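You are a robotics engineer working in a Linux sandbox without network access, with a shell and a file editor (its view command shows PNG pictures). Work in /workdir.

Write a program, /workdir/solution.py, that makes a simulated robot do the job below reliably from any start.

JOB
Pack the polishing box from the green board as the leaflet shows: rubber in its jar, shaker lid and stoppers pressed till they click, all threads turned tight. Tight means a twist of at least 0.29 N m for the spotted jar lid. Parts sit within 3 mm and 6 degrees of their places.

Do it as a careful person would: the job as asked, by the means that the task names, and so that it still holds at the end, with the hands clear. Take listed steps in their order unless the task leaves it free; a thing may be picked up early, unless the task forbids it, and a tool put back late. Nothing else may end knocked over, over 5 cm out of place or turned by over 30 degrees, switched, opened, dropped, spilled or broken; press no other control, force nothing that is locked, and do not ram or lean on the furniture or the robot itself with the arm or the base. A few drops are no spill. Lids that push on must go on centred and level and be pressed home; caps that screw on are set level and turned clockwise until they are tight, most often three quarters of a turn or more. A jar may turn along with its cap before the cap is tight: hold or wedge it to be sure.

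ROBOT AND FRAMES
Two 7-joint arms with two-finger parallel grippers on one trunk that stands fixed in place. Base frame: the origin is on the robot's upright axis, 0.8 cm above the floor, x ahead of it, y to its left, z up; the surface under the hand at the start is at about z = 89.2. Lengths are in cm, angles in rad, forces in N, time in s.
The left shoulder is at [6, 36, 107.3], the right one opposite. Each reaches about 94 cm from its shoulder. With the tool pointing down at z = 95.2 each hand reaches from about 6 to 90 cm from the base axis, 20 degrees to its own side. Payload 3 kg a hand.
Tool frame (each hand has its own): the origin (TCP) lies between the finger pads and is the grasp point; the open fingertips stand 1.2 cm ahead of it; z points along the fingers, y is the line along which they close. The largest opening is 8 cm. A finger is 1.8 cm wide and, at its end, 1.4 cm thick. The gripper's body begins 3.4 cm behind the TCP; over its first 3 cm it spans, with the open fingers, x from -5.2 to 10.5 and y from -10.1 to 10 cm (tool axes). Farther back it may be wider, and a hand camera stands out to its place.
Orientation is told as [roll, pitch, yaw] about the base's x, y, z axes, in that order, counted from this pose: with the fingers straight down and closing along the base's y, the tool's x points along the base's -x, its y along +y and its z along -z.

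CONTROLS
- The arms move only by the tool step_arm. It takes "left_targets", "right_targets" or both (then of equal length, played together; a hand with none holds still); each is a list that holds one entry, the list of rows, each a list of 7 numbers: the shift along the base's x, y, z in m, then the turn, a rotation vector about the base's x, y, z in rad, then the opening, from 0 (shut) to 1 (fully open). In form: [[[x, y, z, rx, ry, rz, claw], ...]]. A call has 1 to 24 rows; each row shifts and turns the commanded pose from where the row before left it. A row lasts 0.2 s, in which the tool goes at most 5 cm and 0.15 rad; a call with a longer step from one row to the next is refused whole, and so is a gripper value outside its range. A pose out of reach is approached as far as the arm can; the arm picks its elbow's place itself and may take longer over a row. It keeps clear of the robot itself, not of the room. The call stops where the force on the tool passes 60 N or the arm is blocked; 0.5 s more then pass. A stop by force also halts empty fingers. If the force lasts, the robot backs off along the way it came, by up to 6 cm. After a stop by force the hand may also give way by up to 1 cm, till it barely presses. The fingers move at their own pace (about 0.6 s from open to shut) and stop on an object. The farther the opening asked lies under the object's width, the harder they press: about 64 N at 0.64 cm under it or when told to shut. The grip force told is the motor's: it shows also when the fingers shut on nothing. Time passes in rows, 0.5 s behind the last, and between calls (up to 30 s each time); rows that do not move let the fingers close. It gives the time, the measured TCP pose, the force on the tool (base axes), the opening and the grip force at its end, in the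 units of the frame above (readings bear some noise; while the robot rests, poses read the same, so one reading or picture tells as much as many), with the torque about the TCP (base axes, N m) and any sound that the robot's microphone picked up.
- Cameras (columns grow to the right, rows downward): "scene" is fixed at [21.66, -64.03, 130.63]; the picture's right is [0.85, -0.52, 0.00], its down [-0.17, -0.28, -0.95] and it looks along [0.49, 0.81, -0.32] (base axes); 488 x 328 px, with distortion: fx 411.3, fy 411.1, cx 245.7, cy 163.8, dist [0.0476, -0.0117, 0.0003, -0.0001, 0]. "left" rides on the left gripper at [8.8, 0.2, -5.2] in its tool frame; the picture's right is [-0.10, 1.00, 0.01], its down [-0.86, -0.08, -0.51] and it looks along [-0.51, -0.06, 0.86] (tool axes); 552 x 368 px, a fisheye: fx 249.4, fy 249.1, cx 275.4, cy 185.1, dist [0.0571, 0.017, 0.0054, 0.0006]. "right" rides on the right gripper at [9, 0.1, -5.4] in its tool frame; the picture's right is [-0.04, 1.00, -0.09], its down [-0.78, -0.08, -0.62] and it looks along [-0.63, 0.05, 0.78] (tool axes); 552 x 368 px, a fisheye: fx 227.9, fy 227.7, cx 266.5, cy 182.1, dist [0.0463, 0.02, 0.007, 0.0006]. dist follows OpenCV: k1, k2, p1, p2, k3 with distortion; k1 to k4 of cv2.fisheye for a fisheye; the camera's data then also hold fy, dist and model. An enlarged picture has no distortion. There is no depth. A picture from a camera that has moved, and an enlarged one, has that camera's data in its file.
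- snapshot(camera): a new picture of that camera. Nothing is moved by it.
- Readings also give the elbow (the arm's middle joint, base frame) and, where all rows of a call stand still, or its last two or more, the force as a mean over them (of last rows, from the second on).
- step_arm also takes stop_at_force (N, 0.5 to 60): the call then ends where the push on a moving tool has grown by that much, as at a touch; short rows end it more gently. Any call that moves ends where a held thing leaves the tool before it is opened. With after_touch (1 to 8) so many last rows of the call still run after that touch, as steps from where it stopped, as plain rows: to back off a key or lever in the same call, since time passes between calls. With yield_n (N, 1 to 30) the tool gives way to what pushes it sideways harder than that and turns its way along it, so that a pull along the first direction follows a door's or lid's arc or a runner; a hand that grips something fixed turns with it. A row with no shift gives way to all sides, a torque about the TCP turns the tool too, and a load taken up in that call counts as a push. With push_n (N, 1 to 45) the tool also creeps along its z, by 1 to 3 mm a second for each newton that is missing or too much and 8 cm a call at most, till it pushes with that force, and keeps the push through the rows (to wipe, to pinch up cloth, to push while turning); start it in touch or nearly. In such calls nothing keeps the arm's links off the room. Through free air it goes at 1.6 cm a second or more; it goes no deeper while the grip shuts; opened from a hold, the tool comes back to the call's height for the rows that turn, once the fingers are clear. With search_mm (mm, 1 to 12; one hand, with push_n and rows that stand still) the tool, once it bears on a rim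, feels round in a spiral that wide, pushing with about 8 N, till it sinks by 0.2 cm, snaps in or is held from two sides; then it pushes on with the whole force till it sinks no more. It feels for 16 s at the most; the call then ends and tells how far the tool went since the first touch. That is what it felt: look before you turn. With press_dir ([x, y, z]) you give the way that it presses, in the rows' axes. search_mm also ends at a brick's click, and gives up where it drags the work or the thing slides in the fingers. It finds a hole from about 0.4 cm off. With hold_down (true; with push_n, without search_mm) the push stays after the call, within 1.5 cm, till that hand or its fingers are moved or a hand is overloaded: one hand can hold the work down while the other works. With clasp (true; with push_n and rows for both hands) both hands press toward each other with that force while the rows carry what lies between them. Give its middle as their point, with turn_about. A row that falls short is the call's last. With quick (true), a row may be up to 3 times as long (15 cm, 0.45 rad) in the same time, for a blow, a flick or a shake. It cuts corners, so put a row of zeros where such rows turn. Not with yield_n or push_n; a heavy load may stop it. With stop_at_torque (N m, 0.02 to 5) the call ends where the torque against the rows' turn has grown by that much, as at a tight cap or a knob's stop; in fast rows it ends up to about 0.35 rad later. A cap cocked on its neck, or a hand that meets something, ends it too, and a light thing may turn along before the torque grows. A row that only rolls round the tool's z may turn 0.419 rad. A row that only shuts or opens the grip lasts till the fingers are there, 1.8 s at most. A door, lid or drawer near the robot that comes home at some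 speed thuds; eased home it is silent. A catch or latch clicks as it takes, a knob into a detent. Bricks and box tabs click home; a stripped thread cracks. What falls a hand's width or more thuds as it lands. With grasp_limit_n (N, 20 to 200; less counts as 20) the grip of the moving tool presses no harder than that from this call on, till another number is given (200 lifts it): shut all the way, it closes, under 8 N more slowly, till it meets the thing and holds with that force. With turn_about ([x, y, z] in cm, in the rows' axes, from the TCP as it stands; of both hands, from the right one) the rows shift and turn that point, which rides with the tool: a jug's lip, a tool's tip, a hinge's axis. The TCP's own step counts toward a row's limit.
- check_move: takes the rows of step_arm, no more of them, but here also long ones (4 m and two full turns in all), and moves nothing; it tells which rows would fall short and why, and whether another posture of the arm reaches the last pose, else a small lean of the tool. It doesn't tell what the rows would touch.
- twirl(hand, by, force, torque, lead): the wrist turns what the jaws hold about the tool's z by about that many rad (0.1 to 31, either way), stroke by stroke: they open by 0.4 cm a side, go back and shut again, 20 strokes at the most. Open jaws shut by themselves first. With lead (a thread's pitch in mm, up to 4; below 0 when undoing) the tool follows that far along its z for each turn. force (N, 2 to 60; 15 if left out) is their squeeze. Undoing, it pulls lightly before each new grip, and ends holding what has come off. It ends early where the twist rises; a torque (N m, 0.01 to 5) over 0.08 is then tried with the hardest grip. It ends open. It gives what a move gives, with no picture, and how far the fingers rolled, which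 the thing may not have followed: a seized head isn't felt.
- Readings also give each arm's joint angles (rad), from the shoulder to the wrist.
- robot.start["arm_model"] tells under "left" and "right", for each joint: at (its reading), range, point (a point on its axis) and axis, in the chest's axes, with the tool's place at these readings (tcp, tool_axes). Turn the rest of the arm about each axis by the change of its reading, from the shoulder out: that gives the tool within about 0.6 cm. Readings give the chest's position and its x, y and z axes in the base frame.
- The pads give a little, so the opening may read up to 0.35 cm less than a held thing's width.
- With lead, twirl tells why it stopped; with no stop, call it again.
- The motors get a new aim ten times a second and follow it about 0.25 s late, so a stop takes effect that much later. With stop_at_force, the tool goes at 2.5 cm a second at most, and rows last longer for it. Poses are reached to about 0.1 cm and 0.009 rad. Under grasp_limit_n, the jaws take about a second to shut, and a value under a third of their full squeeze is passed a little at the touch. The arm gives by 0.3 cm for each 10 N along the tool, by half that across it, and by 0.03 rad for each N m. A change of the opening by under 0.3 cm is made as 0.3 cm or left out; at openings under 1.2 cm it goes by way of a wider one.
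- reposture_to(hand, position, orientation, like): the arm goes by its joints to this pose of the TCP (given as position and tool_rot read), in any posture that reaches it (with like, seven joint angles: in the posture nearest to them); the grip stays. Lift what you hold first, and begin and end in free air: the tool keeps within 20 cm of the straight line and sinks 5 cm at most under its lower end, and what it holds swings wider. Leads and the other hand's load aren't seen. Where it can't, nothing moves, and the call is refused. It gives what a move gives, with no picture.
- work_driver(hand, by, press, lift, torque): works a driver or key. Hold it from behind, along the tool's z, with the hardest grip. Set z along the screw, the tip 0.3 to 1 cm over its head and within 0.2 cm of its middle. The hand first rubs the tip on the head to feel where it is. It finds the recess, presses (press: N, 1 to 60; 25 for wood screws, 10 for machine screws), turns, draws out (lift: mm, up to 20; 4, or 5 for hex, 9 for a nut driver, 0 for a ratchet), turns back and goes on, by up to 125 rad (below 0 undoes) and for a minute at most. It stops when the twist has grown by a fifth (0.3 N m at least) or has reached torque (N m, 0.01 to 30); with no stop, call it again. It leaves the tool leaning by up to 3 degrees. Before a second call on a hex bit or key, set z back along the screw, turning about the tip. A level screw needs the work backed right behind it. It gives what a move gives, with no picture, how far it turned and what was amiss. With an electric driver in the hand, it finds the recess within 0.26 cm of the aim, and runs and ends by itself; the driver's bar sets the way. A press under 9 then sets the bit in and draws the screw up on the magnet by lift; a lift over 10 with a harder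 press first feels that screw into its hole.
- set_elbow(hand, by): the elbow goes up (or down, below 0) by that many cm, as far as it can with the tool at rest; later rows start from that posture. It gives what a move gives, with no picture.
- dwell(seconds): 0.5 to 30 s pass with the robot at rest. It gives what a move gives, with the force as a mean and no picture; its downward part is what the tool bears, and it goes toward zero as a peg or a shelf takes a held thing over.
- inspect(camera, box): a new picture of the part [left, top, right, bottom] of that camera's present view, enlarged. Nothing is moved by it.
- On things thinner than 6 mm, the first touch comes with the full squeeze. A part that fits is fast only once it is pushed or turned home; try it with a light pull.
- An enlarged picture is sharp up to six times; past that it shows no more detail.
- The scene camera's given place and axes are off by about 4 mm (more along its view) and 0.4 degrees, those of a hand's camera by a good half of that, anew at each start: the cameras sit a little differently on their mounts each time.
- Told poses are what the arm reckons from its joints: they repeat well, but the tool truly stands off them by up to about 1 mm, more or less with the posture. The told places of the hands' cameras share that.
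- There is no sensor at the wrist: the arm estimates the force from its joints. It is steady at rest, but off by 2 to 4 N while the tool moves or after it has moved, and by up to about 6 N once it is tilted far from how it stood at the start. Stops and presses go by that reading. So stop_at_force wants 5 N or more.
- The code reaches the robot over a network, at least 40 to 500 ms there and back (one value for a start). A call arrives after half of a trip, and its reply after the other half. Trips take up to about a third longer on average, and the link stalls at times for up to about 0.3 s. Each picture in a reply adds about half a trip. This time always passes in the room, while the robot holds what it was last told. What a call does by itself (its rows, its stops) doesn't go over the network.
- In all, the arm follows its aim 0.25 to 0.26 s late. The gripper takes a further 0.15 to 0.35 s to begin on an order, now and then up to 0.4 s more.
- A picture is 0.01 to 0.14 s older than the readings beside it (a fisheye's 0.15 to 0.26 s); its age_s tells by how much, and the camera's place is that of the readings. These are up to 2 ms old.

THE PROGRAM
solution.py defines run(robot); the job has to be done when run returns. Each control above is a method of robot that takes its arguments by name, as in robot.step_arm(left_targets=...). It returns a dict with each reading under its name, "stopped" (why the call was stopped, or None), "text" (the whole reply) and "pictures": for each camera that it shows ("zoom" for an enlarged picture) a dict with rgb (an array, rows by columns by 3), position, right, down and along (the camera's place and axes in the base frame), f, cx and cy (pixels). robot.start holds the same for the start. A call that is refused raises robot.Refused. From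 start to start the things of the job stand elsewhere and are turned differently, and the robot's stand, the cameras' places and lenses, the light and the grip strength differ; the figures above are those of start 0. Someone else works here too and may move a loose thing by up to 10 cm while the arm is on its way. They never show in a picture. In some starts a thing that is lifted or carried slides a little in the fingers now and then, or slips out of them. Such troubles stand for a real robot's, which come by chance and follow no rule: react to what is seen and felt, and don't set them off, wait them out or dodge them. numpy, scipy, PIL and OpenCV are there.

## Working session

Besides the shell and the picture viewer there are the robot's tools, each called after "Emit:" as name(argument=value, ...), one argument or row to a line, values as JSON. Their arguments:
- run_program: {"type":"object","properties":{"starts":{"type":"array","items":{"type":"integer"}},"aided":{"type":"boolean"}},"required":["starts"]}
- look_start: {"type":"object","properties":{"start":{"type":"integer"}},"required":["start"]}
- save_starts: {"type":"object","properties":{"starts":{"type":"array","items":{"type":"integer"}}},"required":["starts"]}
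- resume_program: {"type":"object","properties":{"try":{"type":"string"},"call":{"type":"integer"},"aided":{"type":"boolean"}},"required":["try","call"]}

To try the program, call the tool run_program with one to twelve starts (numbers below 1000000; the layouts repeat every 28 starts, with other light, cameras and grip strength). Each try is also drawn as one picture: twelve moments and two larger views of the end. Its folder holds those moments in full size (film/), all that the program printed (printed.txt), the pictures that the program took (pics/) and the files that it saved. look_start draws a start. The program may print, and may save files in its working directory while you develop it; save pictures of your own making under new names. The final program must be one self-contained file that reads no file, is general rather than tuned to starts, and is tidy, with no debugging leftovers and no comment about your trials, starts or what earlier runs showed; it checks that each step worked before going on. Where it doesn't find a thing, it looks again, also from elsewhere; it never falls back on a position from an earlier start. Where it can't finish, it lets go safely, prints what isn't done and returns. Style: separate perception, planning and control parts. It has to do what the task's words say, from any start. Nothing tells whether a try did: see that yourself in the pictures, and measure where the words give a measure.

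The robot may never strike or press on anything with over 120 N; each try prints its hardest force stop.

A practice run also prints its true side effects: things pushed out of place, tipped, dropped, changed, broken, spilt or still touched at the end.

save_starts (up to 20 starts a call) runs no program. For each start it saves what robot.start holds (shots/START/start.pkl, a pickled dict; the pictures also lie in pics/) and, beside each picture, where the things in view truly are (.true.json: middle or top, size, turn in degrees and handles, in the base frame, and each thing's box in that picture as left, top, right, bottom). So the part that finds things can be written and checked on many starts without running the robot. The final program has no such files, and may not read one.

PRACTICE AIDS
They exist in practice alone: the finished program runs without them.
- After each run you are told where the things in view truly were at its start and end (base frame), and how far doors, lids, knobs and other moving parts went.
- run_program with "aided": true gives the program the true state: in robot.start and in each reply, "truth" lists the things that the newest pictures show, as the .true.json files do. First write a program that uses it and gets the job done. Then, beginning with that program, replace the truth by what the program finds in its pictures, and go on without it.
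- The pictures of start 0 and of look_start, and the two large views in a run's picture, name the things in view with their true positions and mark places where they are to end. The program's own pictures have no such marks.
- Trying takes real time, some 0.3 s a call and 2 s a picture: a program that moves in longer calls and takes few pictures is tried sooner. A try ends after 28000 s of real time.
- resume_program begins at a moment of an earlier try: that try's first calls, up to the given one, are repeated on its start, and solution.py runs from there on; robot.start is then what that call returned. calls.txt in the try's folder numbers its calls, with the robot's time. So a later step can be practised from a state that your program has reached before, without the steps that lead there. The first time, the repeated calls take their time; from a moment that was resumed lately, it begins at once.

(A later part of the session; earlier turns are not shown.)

```bash
cd /workdir && cat src/40_parts.py src/45_clutter.py
```

```text
def paint_map(view, paint):
    """How well each pixel agrees with a paint, from 0 to 1."""
    if paint not in view.maps:
        soft = cv2.GaussianBlur(view.rgb.astype(np.float32), (0, 0), 0.8)
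        hue, saturation, value = cv2.split(cv2.cvtColor(soft, cv2.COLOR_RGB2HSV))
        hues, saturations, values = PAINTS[paint]
        off_hue = np.maximum(abs((hue - np.mean(hues) + 180) % 360 - 180) - np.ptp(hues) / 2, 0)
        misfit = ((np.radians(off_hue) * saturation / 0.07) ** 2
                  + ((saturation - saturation.clip(*saturations)) / 0.08) ** 2
                  + (np.log((value + 1) / (value.clip(*values) + 1)) / 0.25) ** 2)
        view.maps[paint] = np.exp(-misfit).astype(np.float32)
        if paint == "spotted":
            view.maps[paint] = np.minimum(2 * cv2.GaussianBlur(view.maps[paint], (0, 0), 0.3 * view.scale), 1)
        if paint in ("frill", "spotted"):
            view.maps[paint] *= speckle_map(view)
    return view.maps[paint]


def speckle_map(view):
    """How clearly the brightness round each pixel varies in all directions, from 0 to 1."""
    light = cv2.GaussianBlur(np.log(view.smooth[..., 0] + 10), (0, 0), 0.05 * view.scale)
    dx, dy = (cv2.Sobel(light, -1, *order, scale=view.scale / 8) for order in ((1, 0), (0, 1)))
    xx, yy, xy = (cv2.GaussianBlur(product, (0, 0), 0.3 * view.scale) for product in (dx * dx, dy * dy, dx * dy))
    weakest = np.sqrt(abs(xx + yy - np.hypot(xx - yy, 2 * xy)) / 2)
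    return np.clip((weakest - 0.13) / 0.17, 0, 1)


def fixed_edges(view, scene):
    """A mask of the edges of the board and the box in the view."""
    if "fixed" not in view.maps:
        edges = [(area, area.rim) for area in TERRACES + HOLES] + [(area, area.height) for area in TERRACES]
        view.maps["fixed"] = view.stencil(np.vstack([scene.frame(area).apply(area.edge(z, 0.05)[0]) for area, z in edges]), 0.15)
    return view.maps["fixed"]


FAINT, LIKELY, SURE = 0.38, 0.5, 0.75


class Finder:
    """Finds one part in a set of views. Where it is expected, glare or shade may hide its paints."""

    def __init__(self, scene, part, views, expected=False):
        self.scene, self.part, self.views, self.expected = scene, part, views, expected
        self.kind, self.look = part.kind, part.kind.look

    def shown(self, view, points):
        return view.shows(points) & ~self.scene.hides(points, view.pose.p, self.part)

    def outline(self, view, pose):
        """The points and tangents of the outline that the view can show, and their share of it."""
        points, tangents = self.look.outline(pose.local(view.pose.p), 0.06 * self.look.reach)
        points = pose.apply(points)
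        seen = self.shown(view, points) & (sample(fixed_edges(view, self.scene), view.project(points)) == 0)
        return points[seen], tangents[seen] @ pose.R.T, seen.sum() / max(len(seen), 1)

    def paint_votes(self, view, pose, shifts, thorough=False):
        """How well the part's paints show in the view, for each shift of it."""
        look, eye = self.look, pose.local(view.pose.p)
        points, paints = look.skin[look.dabs], look.paints[look.dabs]
        weights = np.maximum(np.sum(unit(eye - points) * look.normals[look.dabs], -1) - 0.2, 0)
        weights[weights > 0] *= ~look.hides(points[weights > 0], eye)
        if thorough:
            weights *= self.shown(view, pose.apply(points))
        votes, shares = [np.full(len(shifts), 0.3)], [0.01]
        for paint in set(paints[weights > 0]):
            these = (paints == paint) & (weights > 0)
            found = sample(paint_map(view, paint), view.project(pose.apply(points[these]) + shifts[:, None]))
            votes.append(found @ weights[these] / weights[these].sum())
            shares.append(weights[these].sum() ** 0.7)
        return (np.exp(np.average(np.log(np.array(votes) + 0.15), 0, shares)) - 0.15).clip(0)

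    def match(self, pose):
        """How well the views show the part's outline and paints at this pose, from 0 to 1."""
        scores, shares = [0.0], [0.1 * np.clip(len(self.views), 1, 3)]
        for view in self.views:
            points, tangents, share = self.outline(view, pose)
            if len(points) > 5:
                edges = edge_equations(view, points, tangents, 1.5 + 0.12 * view.scale_at(pose.p))[2].mean()
                paints = self.paint_votes(view, pose, np.zeros((1, 3)), True)[0]
                if self.expected:
                    paints = 0.4 + 0.6 * paints
                elif self.kind is RUBBER:
                    edges *= self.ends_there(view, pose)
                scores.append(edges * np.sqrt(paints))
                shares.append(share)
        return np.average(scores, weights=shares) / self.kind.clarity

    @staticmethod
    def ends_there(view, pose):
        """Near 1 if no frill shows round the rubber's own, as it would for a larger rubber."""
        top = pose.apply(2.2 * Z)
        rings = np.vstack([radius * level(np.arange(32) * np.pi / 16)[:, :2] for radius in (2.3, 2.6, 2.9)])
        pixels = view.project(top) + view.scale_at(top) * rings
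        outside = sample(view.stencil(pose.apply(RUBBER.look.skin), 0.4), pixels) == 0
        beyond = np.mean(outside & (sample(paint_map(view, "frill"), pixels) > 0.8))
        return np.clip((0.2 - beyond) / 0.15, 0, 1)

    def fit(self, prior, spread, frame=np.eye(3), reaches=(0.5, 0.35, 0.25, 0.15, 0.1, 0.1)):
        """Fits the outline; spread tells how far it may shift and turn along the frame's axes."""
        pose, axes = prior, np.kron(np.eye(2), frame)
        stiffness = axes / np.square(spread) @ axes.T
        for reach in reaches:
            system, pull = stiffness.copy(), stiffness @ np.r_[prior.p - pose.p, rotvec_of(prior.R @ pose.R.T)]
            for view in self.views:
                points, tangents, _ = self.outline(view, pose)
                if len(points) > 5:
                    scale = view.scale_at(pose.p)
                    slopes, misfit, weight = edge_equations(view, points, tangents, 1.2 + reach * scale)
                    rows = np.c_[slopes, np.cross(points - pose.p, slopes)]
                    weight = 0.2 * weight / (0.4 + 0.025 * scale) ** 2
                    system, pull = system + rows.T * weight @ rows, pull + rows.T @ (weight * misfit)
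            change = np.linalg.solve(system, pull)
            pose = pose.turned(turn(change[3:])).shifted(change[:3])
        return pose

    def search(self):
        """The best match anywhere in the views, and its pose."""
        spots = self.footings()
        sources = [(self.seat_guesses(), len(HOLES))]
        sources += [(self.guesses(rest, spots), 4 if len(self.headings(rest)) == 1 else 1) for rest in self.kind.rests]
        best = 0.0, None
        for count, enough in ((2, 0.8), (4, 0.75), (8, 0.65), (16, 0)):
            guesses = [guess for source, share in sources for guess in itertools.islice(source, count * share)]
            guesses.sort(key=lambda guess: -guess[0])
            poses = (pose for votes, pose in guesses if votes > max(0.35 * self.kind.clarity, 0.7 * guesses[0][0]) and self.has_room(pose))
            for pose in itertools.islice(poses, 4):
                score, pose = Finder(self.scene, self.part, [view for view in self.views if view.frames(pose.p)]).refine(pose)
                if score > best[0] and self.has_room(pose):
                    best = score, pose
            if best[0] > enough:
                break
        return best

    def footings(self):
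        """Points that a part can stand on; near a step in the ground, on both of its levels."""
        places = grid(steps(-56, 56, 0.35), steps(-38, 32, 0.35))
        floors = [(BOARD, TABLE, ~BOARD.covers(1.08 * places))]
        floors += [(area, area.height, area.covers(places - np.sign(places - area.centre))) for area in (BOARD, *RACKS, INSET)]
        spots = np.vstack([self.scene.frame(area).apply(np.insert(places[these], 2, z, 1)) for area, z, these in floors])
        if self.scene.leaflet is not None:
            spots = spots[~LEAFLET.contains(self.scene.leaflet.local(spots + Z))]
        return spots[np.sum([view.frames(spots + Z) for view in self.views], 0) >= min(2, len(self.views))]

    @cached_property
    def marks(self):
        """For each view, how much of the part's paints, and of unexplained edges, lies round each pixel."""
        def around(image, size):
            window = (int(size) | 1,) * 2
            return cv2.blur(cv2.blur(image.astype(np.float32), window), window).clip(0)

        maps, extent = [], norm(self.look.skin[self.look.dabs].std(0))
        known = np.vstack([part.pose.apply(part.kind.look.skin) for part in self.scene.others(self.part)] + [-Z])
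        for view in self.views:
            free = 1 - view.stencil(known, 0.3)
            edges = edge_map(view, 1).max(0) / 255 * free * (1 - cv2.dilate(fixed_edges(view, self.scene), disc(1)))
            paints = [around(paint_map(view, paint) * free, 1.8 * extent * view.scale) + 0.005
                      for paint in set(self.look.paints[self.look.dabs])]
            maps.append(np.sqrt(np.max(paints, 0) * np.min(paints, 0)).clip(0, 0.3)
                        * around(edges ** 2, 1.8 * extent * view.scale).clip(0, 0.08))
        return maps

    def headings(self, rest):
        """The headings worth trying for the part when it rests so."""
        if isinstance(self.look, Brick):
            return np.arange(12) * np.pi / 12
        return [0] if abs(rest[2, 2]) > 0.99 else steps(0, 2 * np.pi, min(1.2 / self.look.reach, 0.5))[1:]

    def guesses(self, rest, spots):
        """The best rough pose in each patch of the ground, likeliest patch first, with its votes."""
        centres = spots + self.kind.shape.lift(rest) * Z
        middles = centres + (self.look.skin[self.look.dabs].mean(0) @ rest[2]) * Z
        seen = np.array([view.frames(middles) for view in self.views])
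        marks = np.array([sample(marks, view.project(middles)) for view, marks in zip(self.views, self.marks)])
        hints = (marks ** 0.25 * seen).sum(0) / (seen.sum(0) + 0.5)
        likely = np.argsort(-hints)[:np.sum(hints > 0.5 * hints.max())]
        while len(likely):
            patch = (abs(centres[likely] - centres[likely[0]]) < (3.5 if len(self.headings(rest)) == 1 else 2.2)).all(1)
            yield self.best_guess(rest, centres[likely[patch]])
            likely = likely[~patch]

    def best_guess(self, rest, centres):
        """The votes and the rough pose for the part resting so, with its middle at one of these neighbouring points."""
        poses = [Pose(centres[0], turn(heading * Z) @ rest) for heading in self.headings(rest)]
        votes = np.array([self.votes(pose, centres - centres[0]) for pose in poses])
        which, where = np.unravel_index(votes.argmax(), votes.shape)
        return votes.max(), Pose(centres[where], poses[which].R)

    def seat_guesses(self):
        """The part standing in each hole, and seated or lying on each of its hosts, with the votes for that."""
        poses = [self.scene.frame(hole) * Pose([*hole.centre, hole.height + self.kind.shape.height / 2]) for hole in HOLES]
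        for pose in poses + [self.scene.box * step.place for step in self.hosted]:
            yield self.votes(pose, np.zeros((1, 3)))[0], pose
        for step, rest in itertools.product(self.hosted, self.kind.rests):
            top = next(done.top for done in self.scene.done if done.kind is step.host)
            offsets = grid(steps(-0.7, 0.7, 0.35), steps(-0.7, 0.7, 0.35), [self.kind.shape.lift(rest)])
            yield self.best_guess(rest, self.scene.box.apply(offsets + [*top.centre, top.height]))

    @cached_property
    def hosted(self):
        """The open steps that put such a part on one that is packed."""
        hosts = [step.kind for step in self.scene.done]
        return [step for step in self.scene.pending(STEPS) if step.kind is self.kind and step.host in hosts]

    def votes(self, pose, shifts):
        """A quick, lenient match for each shift of the pose."""
        votes = [np.zeros(len(shifts))]
        for view in self.views:
            if view.frames(pose.p):
                points, tangents = self.look.outline(pose.local(view.pose.p), 0.14 * self.look.reach)
                votes.append(edge_votes(view, pose.apply(points), tangents @ pose.R.T, shifts, 0.25)
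                             * np.sqrt(self.paint_votes(view, pose, shifts)))
        return np.sum(votes, 0) / (len(votes) - 0.7)

    def refine(self, pose):
        """The match and exact pose near this one: resting flat, or aslant over a step in the ground."""
        loose = (1, 1, 0.6, 0.3, 0.3, 0.3)
        slants = [self.fit(pose, loose, reaches=(0.6, 0.5, 0.4, 0.3, 0.2, 0.15, 0.1))]
        flats = [self.fit(self.laid_flat(start), (1, 1, 0.03, 0.002, 0.002, 0.3)) for start in (pose, slants[0])]
        skin = slants[0].apply(self.kind.shape.skin[::10])
        ground = self.scene.ground(skin)
        if np.ptp(ground) > 0.1:
            uphill = unit((ground - ground.mean()) @ skin * [1, 1, 0])
            slants.append(self.fit(Pose(slants[0].p, turn(0.35 * np.cross(uphill, Z)) @ flats[1].R), loose))
        scored = [(self.match(pose) * (1.0 if self.is_stable(pose) else 0.75), pose) for pose in flats]
        scored += [(self.match(pose) * (0.9 if np.ptp(ground) > 0.1 and self.is_stable(pose) else 0.7), pose) for pose in slants]
        return max(scored, key=lambda pair: pair[0])

    def recheck(self):
        """The part's exact pose, from views taken on the way to it; None if it has gone from its spot."""
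        known = self.part.pose
        clear = [view for view in self.views if self.outline(view, known)[2] > 0.25]
        if not clear:
            return known
        score, pose = self.refine(known)
        if len(clear) > 1:
            rival = Finder(self.scene, self.part, clear).search()
            score, pose = rival if rival[0] > score + 0.12 else (score, pose)
        latest = Finder(self.scene, self.part, clear[-1:], True).match(pose)
        return pose if min(score, 1.5 * latest) > FAINT and pose.is_near(known, 1.5, np.pi) else None

    def shows_down(self, depth):
        """Whether the views show the part down in its seat, not missing or caught on the rim, by depth higher."""
        pose = self.part.pose
        if self.kind.soft:
            return np.mean([self.paint_votes(view, pose, np.zeros((1, 3))) for view in self.views]) > 0.3
        seated, caught = (self.match(self.fit(pose.shifted(rise * Z), (0.1, 0.1, 0.1, 0.02, 0.02, 0.02))) for rise in (0, depth))
        return seated > max(caught, LIKELY)

    def in_hand(self, held, bumped):
        """The part's pose in the frame of the tool that holds it.

        It may have slid or swung from held, the more likely so if it has bumped into something.
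        """
        tool = self.views[0].tool
        if self.kind.soft or (not bumped and self.outline(self.views[0], tool * held)[2] < 0.3):
            return held
        fits = [(max(self.match(tool * held), FAINT - 0.1) + (0 if bumped else 0.15), tool * held)]
        for slide in (0, 0.4, 0.8, -0.4):
            pose = self.fit((tool * held).shifted(-slide * Z), (0.003, 0.003, 0.2, 0.001, 0.001, 0.001))
            fits.append((self.match(pose) - 0.1 * abs(slide), pose))
        for swings, slides, give in (((0,), (0, 0.5), 0.004), ((-0.2, 0, 0.2), (0, 0.6), 0.1),
                                     ((-0.9, -0.65, -0.4, 0.4, 0.65, 0.9), (0.3,), 0.1)):
            if max(score for score, _ in fits) < 0.9:
                for swing, slide in itertools.product(swings, slides):
                    guess = (tool * held.turned(turn(swing * Y), PAD_MIDDLE * Z)).shifted(-slide * Z)
                    pose = self.fit(guess, (0.15, 0.05, 0.15, 0.004, give, 0.004), tool.R)
                    fits.append((self.match(pose) - 0.15 - 0.1 * (abs(swing) + slide) - give / 2, pose))
        return tool.inverse() * max(fits, key=lambda fit: fit[0])[1]

    def is_hosted(self, pose):
        return any(self.scene.is_seated(step, pose) for step in self.hosted)

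    def is_stable(self, pose):
        """Whether the part rests on its host, or on the ground all round its middle without sinking into it."""
        if self.is_hosted(pose):
            return True
        skin = pose.apply(self.kind.shape.skin[::3])
        outward = 0.2 * unit((skin - pose.p) * [1, 1, 0])
        grounds = np.array([self.scene.ground(skin + shift) for shift in (-outward, outward)])
        feet = skin[skin[:, 2] < grounds.max(0) + 0.22] - pose.p
        return (len(feet) > 0 and (skin[:, 2] < grounds.min(0) - 0.3).mean() < 0.01
                and (feet @ level(np.arange(16) * np.pi / 8).T).max(0).min() > -0.15)

    def laid_flat(self, pose):
        """The nearest pose in which the part rests on level ground or on its host."""
        shape, up = self.kind.shape, pose.R[2]
        if isinstance(shape, Brick):
            ups = np.vstack([np.eye(3), -np.eye(3)])
        else:
            ups = np.array([rest[2, 2] * Z + norm(rest[2, :2]) * unit(up * [1, 1, 0]) for rest in self.kind.rests])
        axes = shortest_turn(pose.R @ ups[(ups @ up).argmax()], Z) @ pose.R
        if self.is_hosted(pose):
            return Pose(pose.p, axes)
        heights = np.unique(self.scene.ground(pose.apply(shape.skin[::20]))) + shape.lift(axes)
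        return Pose([*pose.p[:2], heights[abs(heights - pose.p[2]).argmin()]], axes)

    def has_room(self, pose):
        """Whether the part can lie so without reaching into the box or another thing."""
        points = pose.apply(0.8 * self.kind.shape.skin[::20])
        taken = points[:, 2] < self.scene.ground(points) - 1.2
        for shape, other in self.scene.solids(self.part):
            taken |= shape.contains(other.local(points))
        return taken.mean() < 0.08 or self.is_hosted(pose)


def sighted_place(scene, seat, view):
    """The seat's pose as this view shows the box, which takes a view from well above, or the part that it lies on."""
    if seat.step is None:
        return seat.pose
    box, match = fit_frame(scene, scene.box, box_edges(scene, 0.15), view)
    steep = scene.box.local(view.pose.p)[2] > DECK + (12 if seat.step.host else 5)
    place = (box if steep and match > 0.4 else scene.box) * seat.step.place
    for host in (part for part in scene.parts if part.kind is seat.step.host):
        finder = Finder(scene, host, [view], True)
        pose = finder.fit(Pose([*place.p[:2], host.pose.p[2]], host.pose.R), (0.08, 0.08, 0.01, 0.001, 0.001, 0.001))
        if finder.match(pose) > LIKELY:
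            place = Pose([*pose.p[:2], place.p[2]], place.R)
    return place


def find_clutter(scene, views):
    """Points on things that are not of the kit, from views of one area out of several directions."""
    known = np.vstack([pose.apply(shape.skin) for shape, pose in scene.solids()])
    clouds = [raised_points(scene, view, [other for other in views if other is not view], known) for view in views]
    points = np.vstack(clouds)
    points = points[(KDTree(known[::3]).query(points, distance_upper_bound=1.5)[0] > 1.2) & (points[:, 2] > scene.ground(points) + 0.8)]
    support = np.sort([KDTree(cloud).query_ball_point(points, 0.7, return_length=True) for cloud in clouds], 0)
    points = points[support[-2] >= 8]
    return points[KDTree(points).query_ball_point(points, 2.0, return_length=True) >= 110]


def raised_points(scene, view, others, known):
    """Points above the ground at which the other views show the same pattern as this one."""
    def local_mean(image):
        return cv2.blur(image, (7, 7))

    def pattern(source, warp):
        image = cv2.warpPerspective(np.log(cv2.blur(source.smooth[..., 0], (3, 3)) + 15), warp @ np.diag([2.0, 2.0, 1.0]),
                                    view.size // 2, flags=cv2.INTER_LINEAR | cv2.WARP_INVERSE_MAP)
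        return image, local_mean(image), np.sqrt(np.maximum(local_mean(image ** 2) - local_mean(image) ** 2, 0) + 0.03 ** 2)

    image, mean, spread = pattern(view, np.eye(3))
    heights = scene.box.p[2] + steps(TABLE, 16, 0.3)
    corners = grid([-1, 1], [-1, 1]) * 60 + view.size / 2
    agreement = np.ones((len(heights), *image.shape), np.float32)
    for (k, height), other in itertools.product(enumerate(heights), others):
        warp = cv2.getPerspectiveTransform(np.float32(corners), np.float32(other.project(view.cast(corners, height))))
        twin, twin_mean, twin_spread = pattern(other, warp)
        agreement[k] = np.minimum(agreement[k], (local_mean(image * twin) - mean * twin_mean) / (spread * twin_spread))
    explained = view.stencil(known, 0.7) | cv2.dilate(fixed_edges(view, scene), disc(0.5 * view.scale))
    rows, columns = np.nonzero(agreement.max(0) > np.maximum(agreement[:7].max(0) + 0.1, 0.72))
    free = explained[2 * rows, 2 * columns] == 0
    return view.cast(2 * np.c_[columns, rows], heights[agreement.argmax(0)[rows, columns]])[free]
```

```bash
cd /workdir && cat src/50_arm.py src/55_relief.py src/60_route.py
```

```text
# ======================================================================================
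# Planning
# ======================================================================================

def tool_axes(lean, spin):
    """The tool's axes: pointing down, spun about the vertical, then leant by a rotation vector."""
    return turn(lean) @ turn(spin * Z) @ DOWN


def lean_and_spin(R):
    lean = shortest_turn(-Z, R[:, 2])
    return rotvec_of(lean), heading_of(-(lean.T @ R)[:, 0])


@dataclass
class Postures:
    """Where an arm's joints lie for a batch of tool poses, and how awkward each pose is."""
    wrist: np.ndarray
    forearm: np.ndarray
    hinge: np.ndarray
    spare: np.ndarray
    cost: np.ndarray


class ArmModel:
    """One arm, taken to keep its elbow up."""

    def __init__(self, model, chest):
        points, axes = np.array(model["point"]), np.array(model["axis"])
        self.shoulder = chest + points[0]
        self.side = np.sign(self.shoulder[1])
        self.upper, self.fore = norm(points[3] - points[0]), norm(points[4] - points[3])
        self.straight = model["at"][3] - angle_between(points[3] - points[0], points[4] - points[3])
        self.crank = np.arcsin(norm(np.cross(unit(points[4] - points[3]), axes[4])))
        hand = np.array(model["tcp"]) - points[4]
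        self.length, self.offset = abs(hand @ axes[6]), norm(np.cross(hand, axes[6]))
        self.bend_range = model["range"][5]
        self.roll_range = np.sort(self.side * np.array(model["range"][6]))

    def postures(self, p, R):
        """Solves the arm for tool places p (n by 3) and axes R (n by 3 by 3)."""
        z = R[:, :, 2]
        flange = p - self.length * z - self.shoulder
        hinge = level(heading_of(flange) + np.pi / 2)
        for _ in range(8):
            wrist = flange - self.offset * unit(np.cross(z, hinge))
            stretch, out = norm(wrist), level(heading_of(wrist))
            cosine = (stretch ** 2 + self.fore ** 2 - self.upper ** 2) / (2 * stretch * self.fore)
            slope = (np.arcsin(wrist[:, 2] / stretch) - np.arccos(np.clip(cosine, -1, 1)))[:, None]
            forearm = np.cos(slope - self.crank) * out + np.sin(slope - self.crank) * Z
            normal, bent = np.cross(Z, out), np.cross(forearm, z)
            upright = np.sum(bent * normal, -1)
            hinge = unit(hinge + unit(bent * np.where(upright < -0.7 * norm(bent), -1, 1)[:, None] + 0.05 * normal))
        twist = angle_between(hinge, normal)
        bend = angle_between(forearm, z) * np.sign(np.sum(bent * hinge, -1))
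        roll = np.arctan2(-np.sum(np.cross(hinge, R[:, :, 1]) * z, -1), np.sum(hinge * R[:, :, 1], -1))
        roll_left = np.ptp(self.roll_range) / 2 - abs(wrap(roll - self.roll_range.mean()))
        spare = self.upper + self.fore - stretch
        cost = (1.2 * np.exp(-np.maximum(spare, 0) / 1.2) + 2 * np.exp(-np.maximum(roll_left, 0) / 0.3)
                + 0.3 * twist ** 2 * (1 + 3 * np.exp(-(bend / 0.6) ** 2)) + 0.6 * np.exp(-2 * bend))
        fits = (spare > 0.08) & (stretch > 28) & (roll_left > 0.1) & (twist < 2.2) & (bend > self.bend_range[0] + 0.1)
        return Postures(self.shoulder + wrist, forearm, hinge, spare, np.where(fits, cost, np.inf))

    def sag(self, tool, elbow):
        """How far the elbow lies below the highest place that it could take at this tool pose."""
        along = unit(self.postures(*stack([tool])).wrist[0] - self.shoulder)
        out = elbow - self.shoulder - (elbow - self.shoulder) @ along * along
        return norm(out) * norm(along[:2]) - out[2]

    def drawn_in(self, p, R, spare):
        """The tool places, each moved toward the shoulder till so much reach is left."""
        for _ in range(3):
            postures = self.postures(p, R)
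            p = p - np.maximum(spare - postures.spare, 0)[:, None] * level(heading_of(postures.wrist - self.shoulder))
        return p

    def cloud(self, p, R):
        """Points on the underside of wrist and forearm, for each tool pose."""
        postures = self.postures(p, R)
        flange = p - self.length * R[:, :, 2]
        balls = [(flange - 3 * R[:, :, 2], 4.6), ((flange + postures.wrist) / 2, 4.8)]
        balls += [(postures.wrist - back * postures.forearm - inward * self.side * postures.hinge, radius)
                  for back, inward, radius in FOREARM]
        around = np.vstack([level(np.arange(12) * np.pi / 6), unit(level(np.arange(9) * np.pi / 4.5) - 0.8 * Z), -Z])
        return np.concatenate([centre[:, None] + radius * around for centre, radius in balls], 1)

    def attitude(self, tool):
        """The tool's lean and spin, the spin counted so that it lies within the wrist's range."""
        lean, spin = lean_and_spin(tool.R)
        middle = heading_of(tool.p - self.length * tool.axis - self.shoulder) + self.roll_range.mean()
        return lean, middle + wrap(spin - middle)

    def sweep(self, start, end):
        """Poses from start to end that turn the wrist the way that it can go."""
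        (lean0, spin0), (lean1, spin1) = self.attitude(start), self.attitude(end)
        count = max(norm(end.p - start.p) / 2.5, abs(spin1 - spin0) / 0.2, norm(lean1 - lean0) / 0.12, 1)
        return [Pose(start.p + t * (end.p - start.p), tool_axes(lean0 + t * (lean1 - lean0), spin0 + t * (spin1 - spin0)))
                for t in steps(0, 1, 1 / count)]


def stack(poses):
    return np.array([pose.p for pose in poses]), np.array([pose.R for pose in poses])



class Relief:
    """A map of the heights of all that is on the table, but for the parts left out."""

    CELL, HALF = 0.125, np.array([72.0, 44.0])
    SURVEYED, UNSEEN = 50.0, 14.0

    def __init__(self, scene, *left_out, floor=TABLE):
        self.frame = scene.board
        self.size = (2 * self.HALF / self.CELL).astype(int)
        self.heights = np.full(self.size, TABLE, np.float32)
        self.add(scene.clutter)
        self.heights = cv2.morphologyEx(self.heights, cv2.MORPH_CLOSE, np.ones((13, 13)))
        self.heights[abs(np.arange(self.size[0]) * self.CELL - self.HALF[0]) > self.SURVEYED] = self.UNSEEN
        for area in TERRACES:
            rim = (self.frame.local(scene.frame(area).apply(area.edge(0, 0.1)[0]))[:, :2] + self.HALF) / self.CELL
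            cv2.fillPoly(self.heights, [(rim - 0.5 * np.sign(rim - rim.mean(0)))[:, ::-1].astype(np.int32)], area.height)
        for shape, pose in scene.solids(*left_out):
            self.add(pose.apply(shape.skin))
        self.heights, self.widened = self.heights.clip(floor), {}

    def cells(self, x, y):
        rows, columns = (((v + np.float32(half)) / np.float32(self.CELL)).astype(np.int32).clip(0, size - 1)
                         for v, half, size in zip((x, y), self.HALF, self.size))
        return rows * self.size[1] + columns

    def add(self, points):
        x, y, z = self.frame.local(points).T
        np.maximum.at(self.heights.reshape(-1), self.cells(x, y), z.astype(np.float32))

    def around(self, cells, margin):
        """The greatest height within the margin of each cell."""
        if margin not in self.widened:
            self.widened[margin] = cv2.dilate(self.heights, disc(margin / self.CELL)).reshape(-1)
        return self.widened[margin][cells]

    def depth(self, points, margin):
        """How far each point lies below the highest thing within the margin."""
        x, y, z = np.moveaxis(self.frame.local(points), -1, 0)
        return self.around(self.cells(x, y), margin) - z

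    def sinkage(self, p, R, cloud, *margins):
        """For each margin and pose, the depth of the cloud's deepest point."""
        axes, places = (self.frame.R.T @ R).astype(np.float32), self.frame.local(p).astype(np.float32)
        x, y, z = (axes[:, k] @ cloud.T.astype(np.float32) + places[:, k, None] for k in range(3))
        cells = self.cells(x, y)
        return np.array([(self.around(cells, margin) - z).max(1) for margin in margins])

    def finger_sinkage(self, p, R, opening, *margins):
        half = R[:, :, 1] * np.reshape(opening, (-1, 1)) / 2
        return np.maximum(*(self.sinkage(p + side * half, R, FINGER_CLOUD * [1, side, 1], *margins) for side in (-1, 1)))

    def pinches(self, p, R, opening, width):
        """Whether the fingers touch something as they close from this opening to this width."""
        return np.any([self.finger_sinkage(p, R, width + share * (opening - width), 0)[0] > 0 for share in (0, 0.35, 0.7)], 0)

    def room(self, arm, p, R, opening):
        """About how much room, up to 1 cm, the hand has at each pose; below 0 it would touch something.

        The body and the arm have to keep farther off than the fingers for the same figure.
        """
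        margins = np.array([0.125, 0.25, 0.5, 1.0])
        room = np.minimum(margins[:, None], -1.5 * self.finger_sinkage(p, R, opening, *margins)).max(0)
        near = room > -1.2
        body = np.minimum(margins[:, None], -0.6 * self.sinkage(p[near], R[near], BODY_CLOUD, 0.5, 0.75, 1.0, 2.0)).max(0)
        cloud = arm.cloud(p[near], R[near])
        links = np.max([np.minimum(0.3 * margin ** 1.7, -0.4 * self.depth(cloud, margin).max(1)) for margin in (1.0, 2.0)], 0)
        room[near] = np.min([room[near], body, links], 0)
        return room


def route(arm, relief, start, end, cloud):
    """Tool poses that lead from start up, then over everything in the way, then down to end."""
    straight, R = stack(arm.sweep(start, end))
    spare = min(1.0, *arm.postures(straight, R).spare[[0, -1]].clip(0.2))
    p = arm.drawn_in(straight, R, spare)
    for spread in (3, 1, 1):
        depth = np.maximum(relief.sinkage(p, R, cloud, 2.0)[0], relief.depth(arm.cloud(p, R), 2.0).max(1))
        heights = ndimage.maximum_filter1d(p[:, 2] + np.maximum(depth + 1.3, 0), spread)
        heights = np.minimum(np.maximum.accumulate(heights), np.maximum.accumulate(heights[::-1])[::-1])
        p = arm.drawn_in(np.c_[straight[:, :2], heights], R, spare)
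    return (climb(arm, start, p[0, 2] - start.p[2]), [Pose(*pair) for pair in zip(p, R)][1:],
            climb(arm, end, p[-1, 2] - end.p[2])[-2::-1] + [end])


def climb(arm, start, rise):
    """Tool poses that lead straight up, but for giving way to the arm's reach."""
    p = start.p + steps(0, rise, 2.0)[1:, None] * Z
    spare = arm.postures(*stack([start])).spare.clip(0.1, 0.5)
    return [Pose(place, start.R) for place in arm.drawn_in(p, np.tile(start.R, (len(p), 1, 1)), spare)]


def widest_opening(relief, tool, least, more):
    """The opening, up to more above the least, that leaves the most room on both sides of the fingers."""
    openings = steps(least, min(least + more, WIDEST), 0.1)
    margins = np.array([0.125, 0.25, 0.5, 1.0])
    free = relief.finger_sinkage(*stack([tool] * len(openings)), openings, *margins) < -0.05
    return openings[np.minimum((free * margins[:, None]).max(0) * 1.5, (openings - least) / 2 + LEAST_ROOM).argmax()]


GAZE = unit([-0.38, 0, 0.92])
ATTITUDES = np.array([tool_axes(lean * level(heading), spin)
                      for lean, heading in [(0, 0.0), *grid((0.25, 0.5, 0.75), np.arange(12) * np.pi / 6)]
                      for spin in np.arange(18) * np.pi / 9])


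def viewpoints(arm, mount, relief, target, distance, sight, like, insist):
    """Tool poses from which the hand's camera looks at the target about along sight, best first.

    insist tells how much it counts that the tool's axes stay like the given ones.
    """
    p = target - ATTITUDES @ (distance * GAZE + mount.p)
    postures = arm.postures(p, ATTITUDES)
    cost = postures.cost + 5 * angle_between(ATTITUDES @ GAZE, sight) + insist * angle_between(ATTITUDES[:, :, 0], like[:, 0])
    best = np.array([i for i in cost.argsort() if np.isfinite(cost[i]) and postures.spare[i] > 1][:120], int)
    return [Pose(p[i], ATTITUDES[i]) for i in best[relief.room(arm, p[best], ATTITUDES[best], 0.0) > 0.9]]


STROKE = 0.25


def presses(scene, arms, part):
    """Hands, each with a tool pose at which its shut fingertips bear on the middle of the part's top; best first."""
    top, grasps = part.kind.shape.height / 2 * Z, []
    for pitch in np.radians(np.arange(-30, 31, 10)):
        axes = turn(pitch * Y) @ DOWN
        grasps.append(Grasp(Pose(top - axes @ fingertip(axes), axes), 0.0, 4 * abs(pitch)))
    planner = Planner(scene, arms, part, grasps)
    plans = [(options.cost[row].min() + grasp.cost, options.hand, [options.best(row).tool])
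             for options in (planner.options(hand, Seat(part.pose, 2.0)) for hand in arms) for row, grasp in enumerate(grasps)]
    return [plan[1:] for plan in sorted(plans, key=lambda plan: plan[0]) if plan[0] < BLOCKED]


def strokes(scene, arms, part, opening):
    """Hands, each with the tool poses of the longest clockwise turn that it can give the lid; best first."""
    relief, place, plans = Relief(scene, part), part.pose.p + 0.95 * Z, []
    for hand, arm in arms.items():
        spins = heading_of(place - arm.shoulder) + arm.roll_range.mean() + steps(2.5, -2.5, STROKE)
        poses = [Pose(place, tool_axes(0 * Z, spin)) for spin in spins]
        postures = arm.postures(*stack([pose.shifted(2 * Z) for pose in poses]))
        runs, count = ndimage.label(np.isfinite(postures.cost) & (relief.room(arm, *stack(poses), opening) > LEAST_ROOM))
        for run in range(1, count + 1):
            plans.append((postures.cost.min() - 0.1 * np.sum(runs == run), hand, list(itertools.compress(poses, runs == run))))
    return [plan[1:] for plan in sorted(plans, key=lambda plan: plan[0]) if len(plan[2]) > 2]
```

```bash
cd /workdir && cat src/58_plan.py
```

```text
GAP, LEAST_ROOM = 0.3, 0.12
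RESTING, MISHAP, CLEARING, AWKWARD, BLOCKED = 1.0, 1.5, 2.5, 3.5, 20.0


@dataclass
class Seat:
    """Where a part is to be put down.

    It goes straight down by depth to get there, and may be let go as much as short above it.
    """
    pose: Pose
    depth: float = 0.0
    short: float = 0.0
    step: Step = None


@dataclass
class Reach:
    """A hand at a part: the tool's pose and opening, and whether loose parts are in its way."""
    hand: str
    tool: Pose
    opening: float
    hindered: bool


@dataclass
class Move:
    """One carry: a hand takes the part with this grasp and puts it in the seat; with no grasp, it drags it there.

    reaches holds its pick and its place, then those of the carry that is to follow, if any.
    """
    part: Part
    grasp: Grasp
    seat: Seat
    reaches: list
    cost: float


@dataclass
class Options:
    """One hand's reaches for each grasp (rows) and each symmetric twin of a part's pose (columns)."""
    hand: str
    p: np.ndarray
    R: np.ndarray
    opening: np.ndarray
    cost: np.ndarray
    hindered: np.ndarray

    @property
    def usable(self):
        return self.cost.min(1) < BLOCKED

    def best(self, row):
        at = row, self.cost[row].argmin()
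        return Reach(self.hand, Pose(self.p[at], self.R[at]), self.opening[at], self.hindered[at])


def retreat_of(tool):
    """The way up, per cm of height, that keeps the same distance from both pads."""
    way = Z - tool.R[2, 1] * tool.R[:, 1]
    return way / way[2]


def fingertip(axes):
    """The point of the shut fingertips, in the tool's frame, that first touches level ground."""
    return np.clip(-20 * axes[2], -1, 1) * [0.75, 1.1, TIP]


def squared(shape, held, grasp):
    """A part's pose in the tool's frame once the closing jaws have centred and turned it."""
    planned = grasp.tool.inverse()
    axes = shape.aligned(held.R, planned.R)
    held = Pose(held.p, axes).turned(shortest_turn(axes @ planned.R[1], Y), PAD_MIDDLE * Z + (held.p[1] - planned.p[1]) * Y)
    return held.shifted((planned.p[1] - held.p[1]) * Y)


def cheapest_first(moves):
    return sorted(moves, key=lambda move: move.cost)


class Planner:
    """Works out how to carry one part through the scene as it is now."""

    def __init__(self, scene, arms, part, grasps=None):
        self.scene, self.arms, self.part, self.grasps = scene, arms, part, grasps or part.kind.grasps
        self.relief = Relief(scene, part)
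        self.cleared = Relief(scene, part, *(other for other in scene.parts if not other.packed))

    def rate(self, arm, p, R, opening, lift=0.5, gap=1.0):
        """The cost of going down to each tool pose from lift above it, and whether loose parts have to go first.

        Past BLOCKED, the cost tells how far the pose is from being possible.
        """
        low, high = arm.postures(p, R), arm.postures(p + lift * Z, R)
        strain = np.maximum(low.cost, high.cost) + 0.8 * angle_between(R[:, :, 2], -Z) ** 2
        for mishap in self.part.mishaps:
            strain += MISHAP * (norm(p - mishap.p) < 2) * (np.sum(R * mishap.R, (1, 2)) > 2.8)
        costs, doubtful = [], np.isfinite(strain)
        for relief, extra in ((self.relief, 0), (self.cleared, CLEARING)):
            room = np.where(doubtful, gap, np.where(low.spare < 0.1, low.spare - 3, -np.inf))
            for batch in np.array_split(np.flatnonzero(doubtful), doubtful.sum() // 200 + 1):
                room[batch] = np.minimum(room[batch], relief.room(arm, p[batch], R[batch], opening[batch]))
            costs.append(np.where(room > LEAST_ROOM, strain + extra + 0.2 / room.clip(LEAST_ROOM) - 0.2, BLOCKED + 1 - room))
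            doubtful &= room <= LEAST_ROOM
        return np.minimum(*costs), costs[1] < costs[0]

    def options(self, hand, seat, wanted=True):
        """The ways to hold the part in the seat with each of the wanted grasps."""
        twins = seat.pose.R @ self.part.kind.shape.symmetries
        offsets, axes = stack([grasp.tool for grasp in self.grasps])
        p, R = seat.pose.p + np.einsum("sij,gj->gsi", twins, offsets), twins @ axes[:, None]
        opening = np.outer([min(grasp.width + 2 * GAP, WIDEST) for grasp in self.grasps], np.ones(len(twins)))
        these = np.reshape(wanted, (-1, 1)) & (R[..., 2, 2] < -0.3) & (abs(R[..., 2, 1]) < 0.6)
        cost, hindered, rise = np.full(these.shape, np.inf), np.zeros_like(these), np.zeros(these.shape)
        if seat.short:
            rise[these] = (self.relief.finger_sinkage(p[these], R[these], opening[these], 0.25)[0] + 0.17).clip(0, seat.short)
            p[..., 2] += rise
        lift = np.maximum(seat.depth - rise[these], 0)[:, None] + 0.5
        cost[these], hindered[these] = self.rate(self.arms[hand], p[these], R[these], opening[these], lift)
        return Options(hand, p, R, opening, cost + rise, hindered)

    def nudge(self, picks):
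        """Adjusts the best of the picks to a cramped place: the jaws may close a little askew and off centre."""
        rows, columns = np.unravel_index(picks.cost.argsort(None)[:120], picks.cost.shape)
        widths = np.array([self.grasps[row].width for row in rows])
        limits = np.c_[np.minimum(0.17, 0.4 / widths), np.minimum(0.25, 0.7 / widths), np.minimum(2, (WIDEST - widths) / 2 - 0.15),
                       np.tile([0.07, 0.2, GAP - LEAST_ROOM], (len(rows), 1))]
        standing = isinstance(self.part.kind.shape, Lathe) and abs(self.part.pose.axis[2]) > 0.9
        axes = picks.R[rows, columns]
        middles = picks.p[rows, columns] + PAD_MIDDLE * axes[:, :, 2]
        changes, random = np.zeros(limits.shape), np.random.default_rng(0)
        for count, spread in zip(np.geomspace(120, 8, 10).astype(int), np.geomspace(0.9, 0.1, 10)):
            k = np.resize(picks.cost[rows, columns].argsort()[:count], 480)
            tried = (changes[k] + spread * random.standard_normal((480, 6)) * (random.random((480, 6)) < 0.6)).clip(-1, 1)
            roll, twist, aside, pitch, ahead, closer = (tried * limits[k]).T
            R = (Rotation.from_rotvec(twist[:, None] * Z).as_matrix() @ axes[k]
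                 @ Rotation.from_rotvec(np.c_[roll, pitch, 0 * roll]).as_matrix())
            p = middles[k] - PAD_MIDDLE * R[:, :, 2] + aside[:, None] * R[:, :, 1] + ahead[:, None] * np.cross(R[:, :, 1], Z)
            gap = GAP - abs(closer)
            opening = widths[k] + 2 * (gap + abs(aside)) + 0.6 * abs(roll) + (0 if standing else 1.5 * abs(twist))
            cost, hindered = self.rate(self.arms[picks.hand], p, R, opening, gap=gap)
            pinched = np.where(hindered, *(relief.pinches(p, R, opening, widths[k]) for relief in (self.cleared, self.relief)))
            cost += np.where(cost < BLOCKED, 0.3, 0.01) * np.sum(tried[:, :5] ** 2, 1)
            cost += BLOCKED * ((opening > WIDEST) | (pinched & (cost < BLOCKED)))
            for i in cost.argsort():
                at = rows[k[i]], columns[k[i]]
                if cost[i] < picks.cost[at]:
                    picks.p[at], picks.R[at], picks.opening[at] = p[i], R[i], opening[i]
                    picks.cost[at], picks.hindered[at], changes[k[i]] = cost[i], hindered[i], tried[i]

    @cached_property
    def picks(self):
        picks = [self.options(hand, self.seat_at(self.part.pose)) for hand in self.arms]
        if min(pick.cost.min() for pick in picks) > CLEARING:
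            for pick in picks:
                if pick.cost.min() < BLOCKED + 6:
                    self.nudge(pick)
        return picks

    def seat_at(self, pose):
        """The seat of the part when it rests at this pose."""
        shape = self.part.kind.shape
        if isinstance(shape, Lathe) and abs(pose.axis[2]) < 0.999:
            across = unit(np.cross(Z, pose.axis))
            pose = Pose(pose.p, np.c_[np.cross(across, pose.axis), across, pose.axis])
        foot = pose.p[2] - shape.lift(pose.R) - self.scene.board.p[2]
        return Seat(pose, max([0] + [hole.rim - foot for hole in HOLES if self.scene.covers(hole, pose.p)]))

    def carries(self, picks, seat, places=None):
        """The cheapest moves from the picks to the seat, for several grasps of each hand."""
        moves = []
        for pick in picks:
            if pick.usable.any():
                place = places[pick.hand] if places else self.options(pick.hand, seat, pick.usable)
                costs = pick.cost.min(1) + place.cost.min(1) + [grasp.cost for grasp in self.grasps]
                moves += [Move(self.part, self.grasps[row], seat, [pick.best(row), place.best(row)], costs[row])
                          for row in costs.argsort()[:12] if costs[row] < BLOCKED]
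        return cheapest_first(moves)

    def resting_poses(self, reserved=np.zeros((0, 3))):
        """Poses in which the part can rest on roomy spots of the board or next to it, clear of the reserved points."""
        shape, spots, rooms = self.part.kind.shape, [], []
        for height, places in ((0, grid(steps(-25, 25, 1), steps(-9, 9, 1))), (TABLE, grid(steps(-24, 35, 1), steps(-19, 6, 1)))):
            bare = (self.relief.heights <= max(height, -0.1)).astype(np.uint8)
            rooms.append(cv2.distanceTransform(bare, cv2.DIST_L2, 5).reshape(-1)[self.relief.cells(*places.T)] * Relief.CELL)
            spots.append(self.scene.board.apply(np.c_[places, np.full(len(places), height)]))
        spots, rooms = np.vstack(spots), np.concatenate(rooms)
        stretch = np.min([norm(spots - arm.shoulder) for arm in self.arms.values()], 0)
        for rest in self.part.kind.safe_rests:
            low = reserved[reserved[:, 2] < self.scene.board.p[2] + 2 * shape.lift(rest) + 2]
            room = np.minimum(rooms, KDTree(low[:, :2]).query(spots[:, :2])[0] - 3)
            appeal = np.where(room > 2, room.clip(0, 7) - 0.5 * (stretch - 76).clip(0) - 0.04 * norm(spots - self.part.pose.p), -np.inf)
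            upright = isinstance(shape, Lathe) and abs(rest[2, 2]) > 0.99
            for _ in range(5):
                spot = spots[appeal.argmax()]
                for heading in [0] if upright else np.arange(12 if isinstance(shape, Lathe) else 6) * np.pi / 6:
                    pose = Pose(spot + shape.lift(rest) * Z, turn(heading * Z) @ rest)
                    skin = pose.apply(shape.skin[::7])
                    if appeal.max() > -5 and self.relief.depth(skin, 1.0).max() < 0.05 and np.ptp(self.scene.ground(skin)) < 0.05:
                        yield pose
                appeal[norm(spots - spot) < 11] = -np.inf

    def tipped(self, pose):
        """The seat from which a stopper, let go with its cork still raised, falls into this lying pose."""
        axes = turn(0.39 * np.cross(Z, pose.axis)) @ pose.R
        shape = self.part.kind.shape
        return self.seat_at(Pose(pose.p + (shape.lift(axes) - shape.lift(pose.R)) * Z, axes))

    def moves(self, seat):
        """Moves to the seat or, where that is awkward, to a resting place on the way; best first."""
        places = {hand: self.options(hand, seat) for hand in self.arms}
        moves = self.carries(self.picks, seat, places)
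        if moves and moves[0].cost < AWKWARD + seat.short:
            return moves
        detour = RESTING * (1 + 1.5 * self.part.carries)
        for pose in self.resting_poses():
            stop = self.seat_at(pose)
            upturned = self.part.kind is STOPPER and self.part.pose.axis[2] < -0.5 and abs(pose.axis[2]) < 0.1
            firsts = self.carries(self.picks, self.tipped(pose) if upturned else stop)[:3]
            if firsts and firsts[0].cost < min([move.cost for move in moves], default=np.inf):
                picks = [self.options(hand, stop, places[hand].usable) for hand in self.arms]
                for second in self.carries(picks, seat, places)[:1]:
                    moves += [replace(first, reaches=first.reaches + second.reaches, cost=first.cost + second.cost + detour)
                              for first in firsts]
        return cheapest_first(moves)

    def drags(self, inset):
        """Moves that slide the part under the shut fingertips to where it is easier to take, best first."""
        hand = min(self.arms, key=lambda name: norm(self.part.pose.p - self.arms[name].shoulder))
        starts, moves = self.touches(hand, self.part.pose, inset)[:8], []
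        for pick, seat in self.slides[:6] if starts else []:
            ends = self.touches(hand, seat.pose, inset)
            for start in starts:
                for end in sorted(ends, key=lambda end: -np.sum(end.R * start.R))[:4]:
                    p, R = stack([start.toward(end, share) for share in steps(0, 1, 0.1)])
                    costs, hindered = self.rate(self.arms[hand], p, R, np.zeros(len(R)))
                    if start.is_near(end, np.inf, 0.5):
                        reaches = [Reach(hand, tool, 0.0, hindered.any()) for tool in (start, end)]
                        moves.append(Move(self.part, None, seat, reaches, costs.max() + pick))
        return cheapest_first(move for move in moves if move.cost < BLOCKED)

    @cached_property
    def slides(self):
        """The seats that the part can slide to and where it is easier to take, each after its cost; best first."""
        pose, present, slides = self.part.pose, min(BLOCKED, *(pick.cost.min() for pick in self.picks)), []
        skin = pose.apply(self.part.kind.shape.skin[::7])
        outward = unit((skin - pose.p) * [1, 1, 0])
        for heading, length in grid(np.arange(36) * np.pi / 18, (2, 3.5, 6)):
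            way = steps(0, length, 0.5)[1:, None] * level(heading)
            seat = self.seat_at(pose.shifted(way[-1]))
            grazes = [self.relief.depth(swept, 0).max() > 0.2 or np.ptp(self.scene.ground(swept)) > 0.05
                      for swept in (skin + margin * outward + way[:, None] for margin in (-0.3, 0, 0.3))]
            if not grazes[0]:
                pick = min(self.options(hand, seat).cost.min() for hand in self.arms)
                slides += [(pick + 0.1 * length + 1.5 * sum(grazes), seat)] * bool(pick < present - 0.5)
        return sorted(slides, key=lambda slide: slide[0])

    def touches(self, hand, pose, inset):
        """Tool poses for bearing on the top of the part at this pose, best first.

        A wide top is touched on the near side, but inset by so many times its height lest it tips.
        """
        arm, shape = self.arms[hand], self.part.kind.shape
        outward = heading_of(pose.p - arm.shoulder)
        top = np.r_[pose.p[:2], pose.apply(shape.skin)[:, 2].max()]
        if isinstance(shape, Lathe) and pose.axis[2] > 0.9:
            top -= max(shape.radius - inset * shape.height, 0) * level(outward)
        R = np.array([tool_axes(lean * level(outward - np.pi / 2 + aside), spin) for lean, aside, spin in
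                      grid(steps(0, 0.9, 0.05), steps(-0.9, 0.9, 0.1), np.arange(60) * np.pi / 30)])
        p = top - [axes @ fingertip(axes) for axes in R]
        costs = self.rate(arm, p, R, np.zeros(len(R)))[0]
        return [Pose(p[i], R[i]) for i in costs.argsort() if costs[i] < BLOCKED]

    def removals(self, reserved):
        """Moves that set the part down clear of the reserved points, best first."""
        moves = (move for pose in self.resting_poses(reserved) for move in self.carries(self.picks, self.seat_at(pose))[:4])
        return cheapest_first(move for move in moves if not any(reach.hindered for reach in move.reaches))

    def unloading(self, hand):
        """The best seat, and the tool's pose there, to put the part down with the only grasp; or None."""
        places = [(self.options(hand, self.seat_at(pose)), self.seat_at(pose)) for pose in self.resting_poses()]
        for place, seat in sorted(places, key=lambda pair: pair[0].cost.min()):
            if place.usable[0] and not place.best(0).hindered:
                return seat, place.best(0).tool
        return None

    def space(self, reaches):
        """Points of hand and arm at these reaches."""
        return np.vstack([np.vstack([reach.tool.apply(cloud_of(HAND_BOXES + finger_boxes(reach.opening), 0.8)),
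                                     self.arms[reach.hand].cloud(*stack([reach.tool]))[0]]) for reach in reaches])

    def blockers(self, reaches):
        """The loose parts that come near the hand or arm at these reaches, the worst first."""
        space, overlaps = self.space(reaches), {}
        for other in self.scene.others(self.part):
            skin = other.pose.apply(other.kind.shape.skin[::10])
            gaps = KDTree(space[space[:, 2] < skin[:, 2].max() + 0.4, :2]).query(skin[:, :2])[0]
            if not other.packed and gaps.min() < 1.4:
                overlaps[other] = np.exp(-2 * gaps).mean()
        return sorted(overlaps, key=overlaps.get, reverse=True)

    def plan(self, seat):
        """Moves that bring the part nearer to its seat, best first: carries, then drags."""
        yield from itertools.islice(self.unhindered(self.moves(seat)), 30)
        for inset in (1.4, 1.0, 0.7):
            yield from itertools.islice(self.unhindered(self.drags(inset)), 12)

    def unhindered(self, moves):
        """The moves or, where loose parts hinder one, moves that take those away."""
        tried = []
        for move in moves:
            hindered = [reach for reach in move.reaches if reach.hindered]
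            if not hindered:
                yield move
            elif len(tried) < 6:
                for blocker in self.blockers(hindered):
                    tried.append(blocker)
                    yield from Planner(self.scene, self.arms, blocker).removals(self.space(move.reaches))[:8]
```

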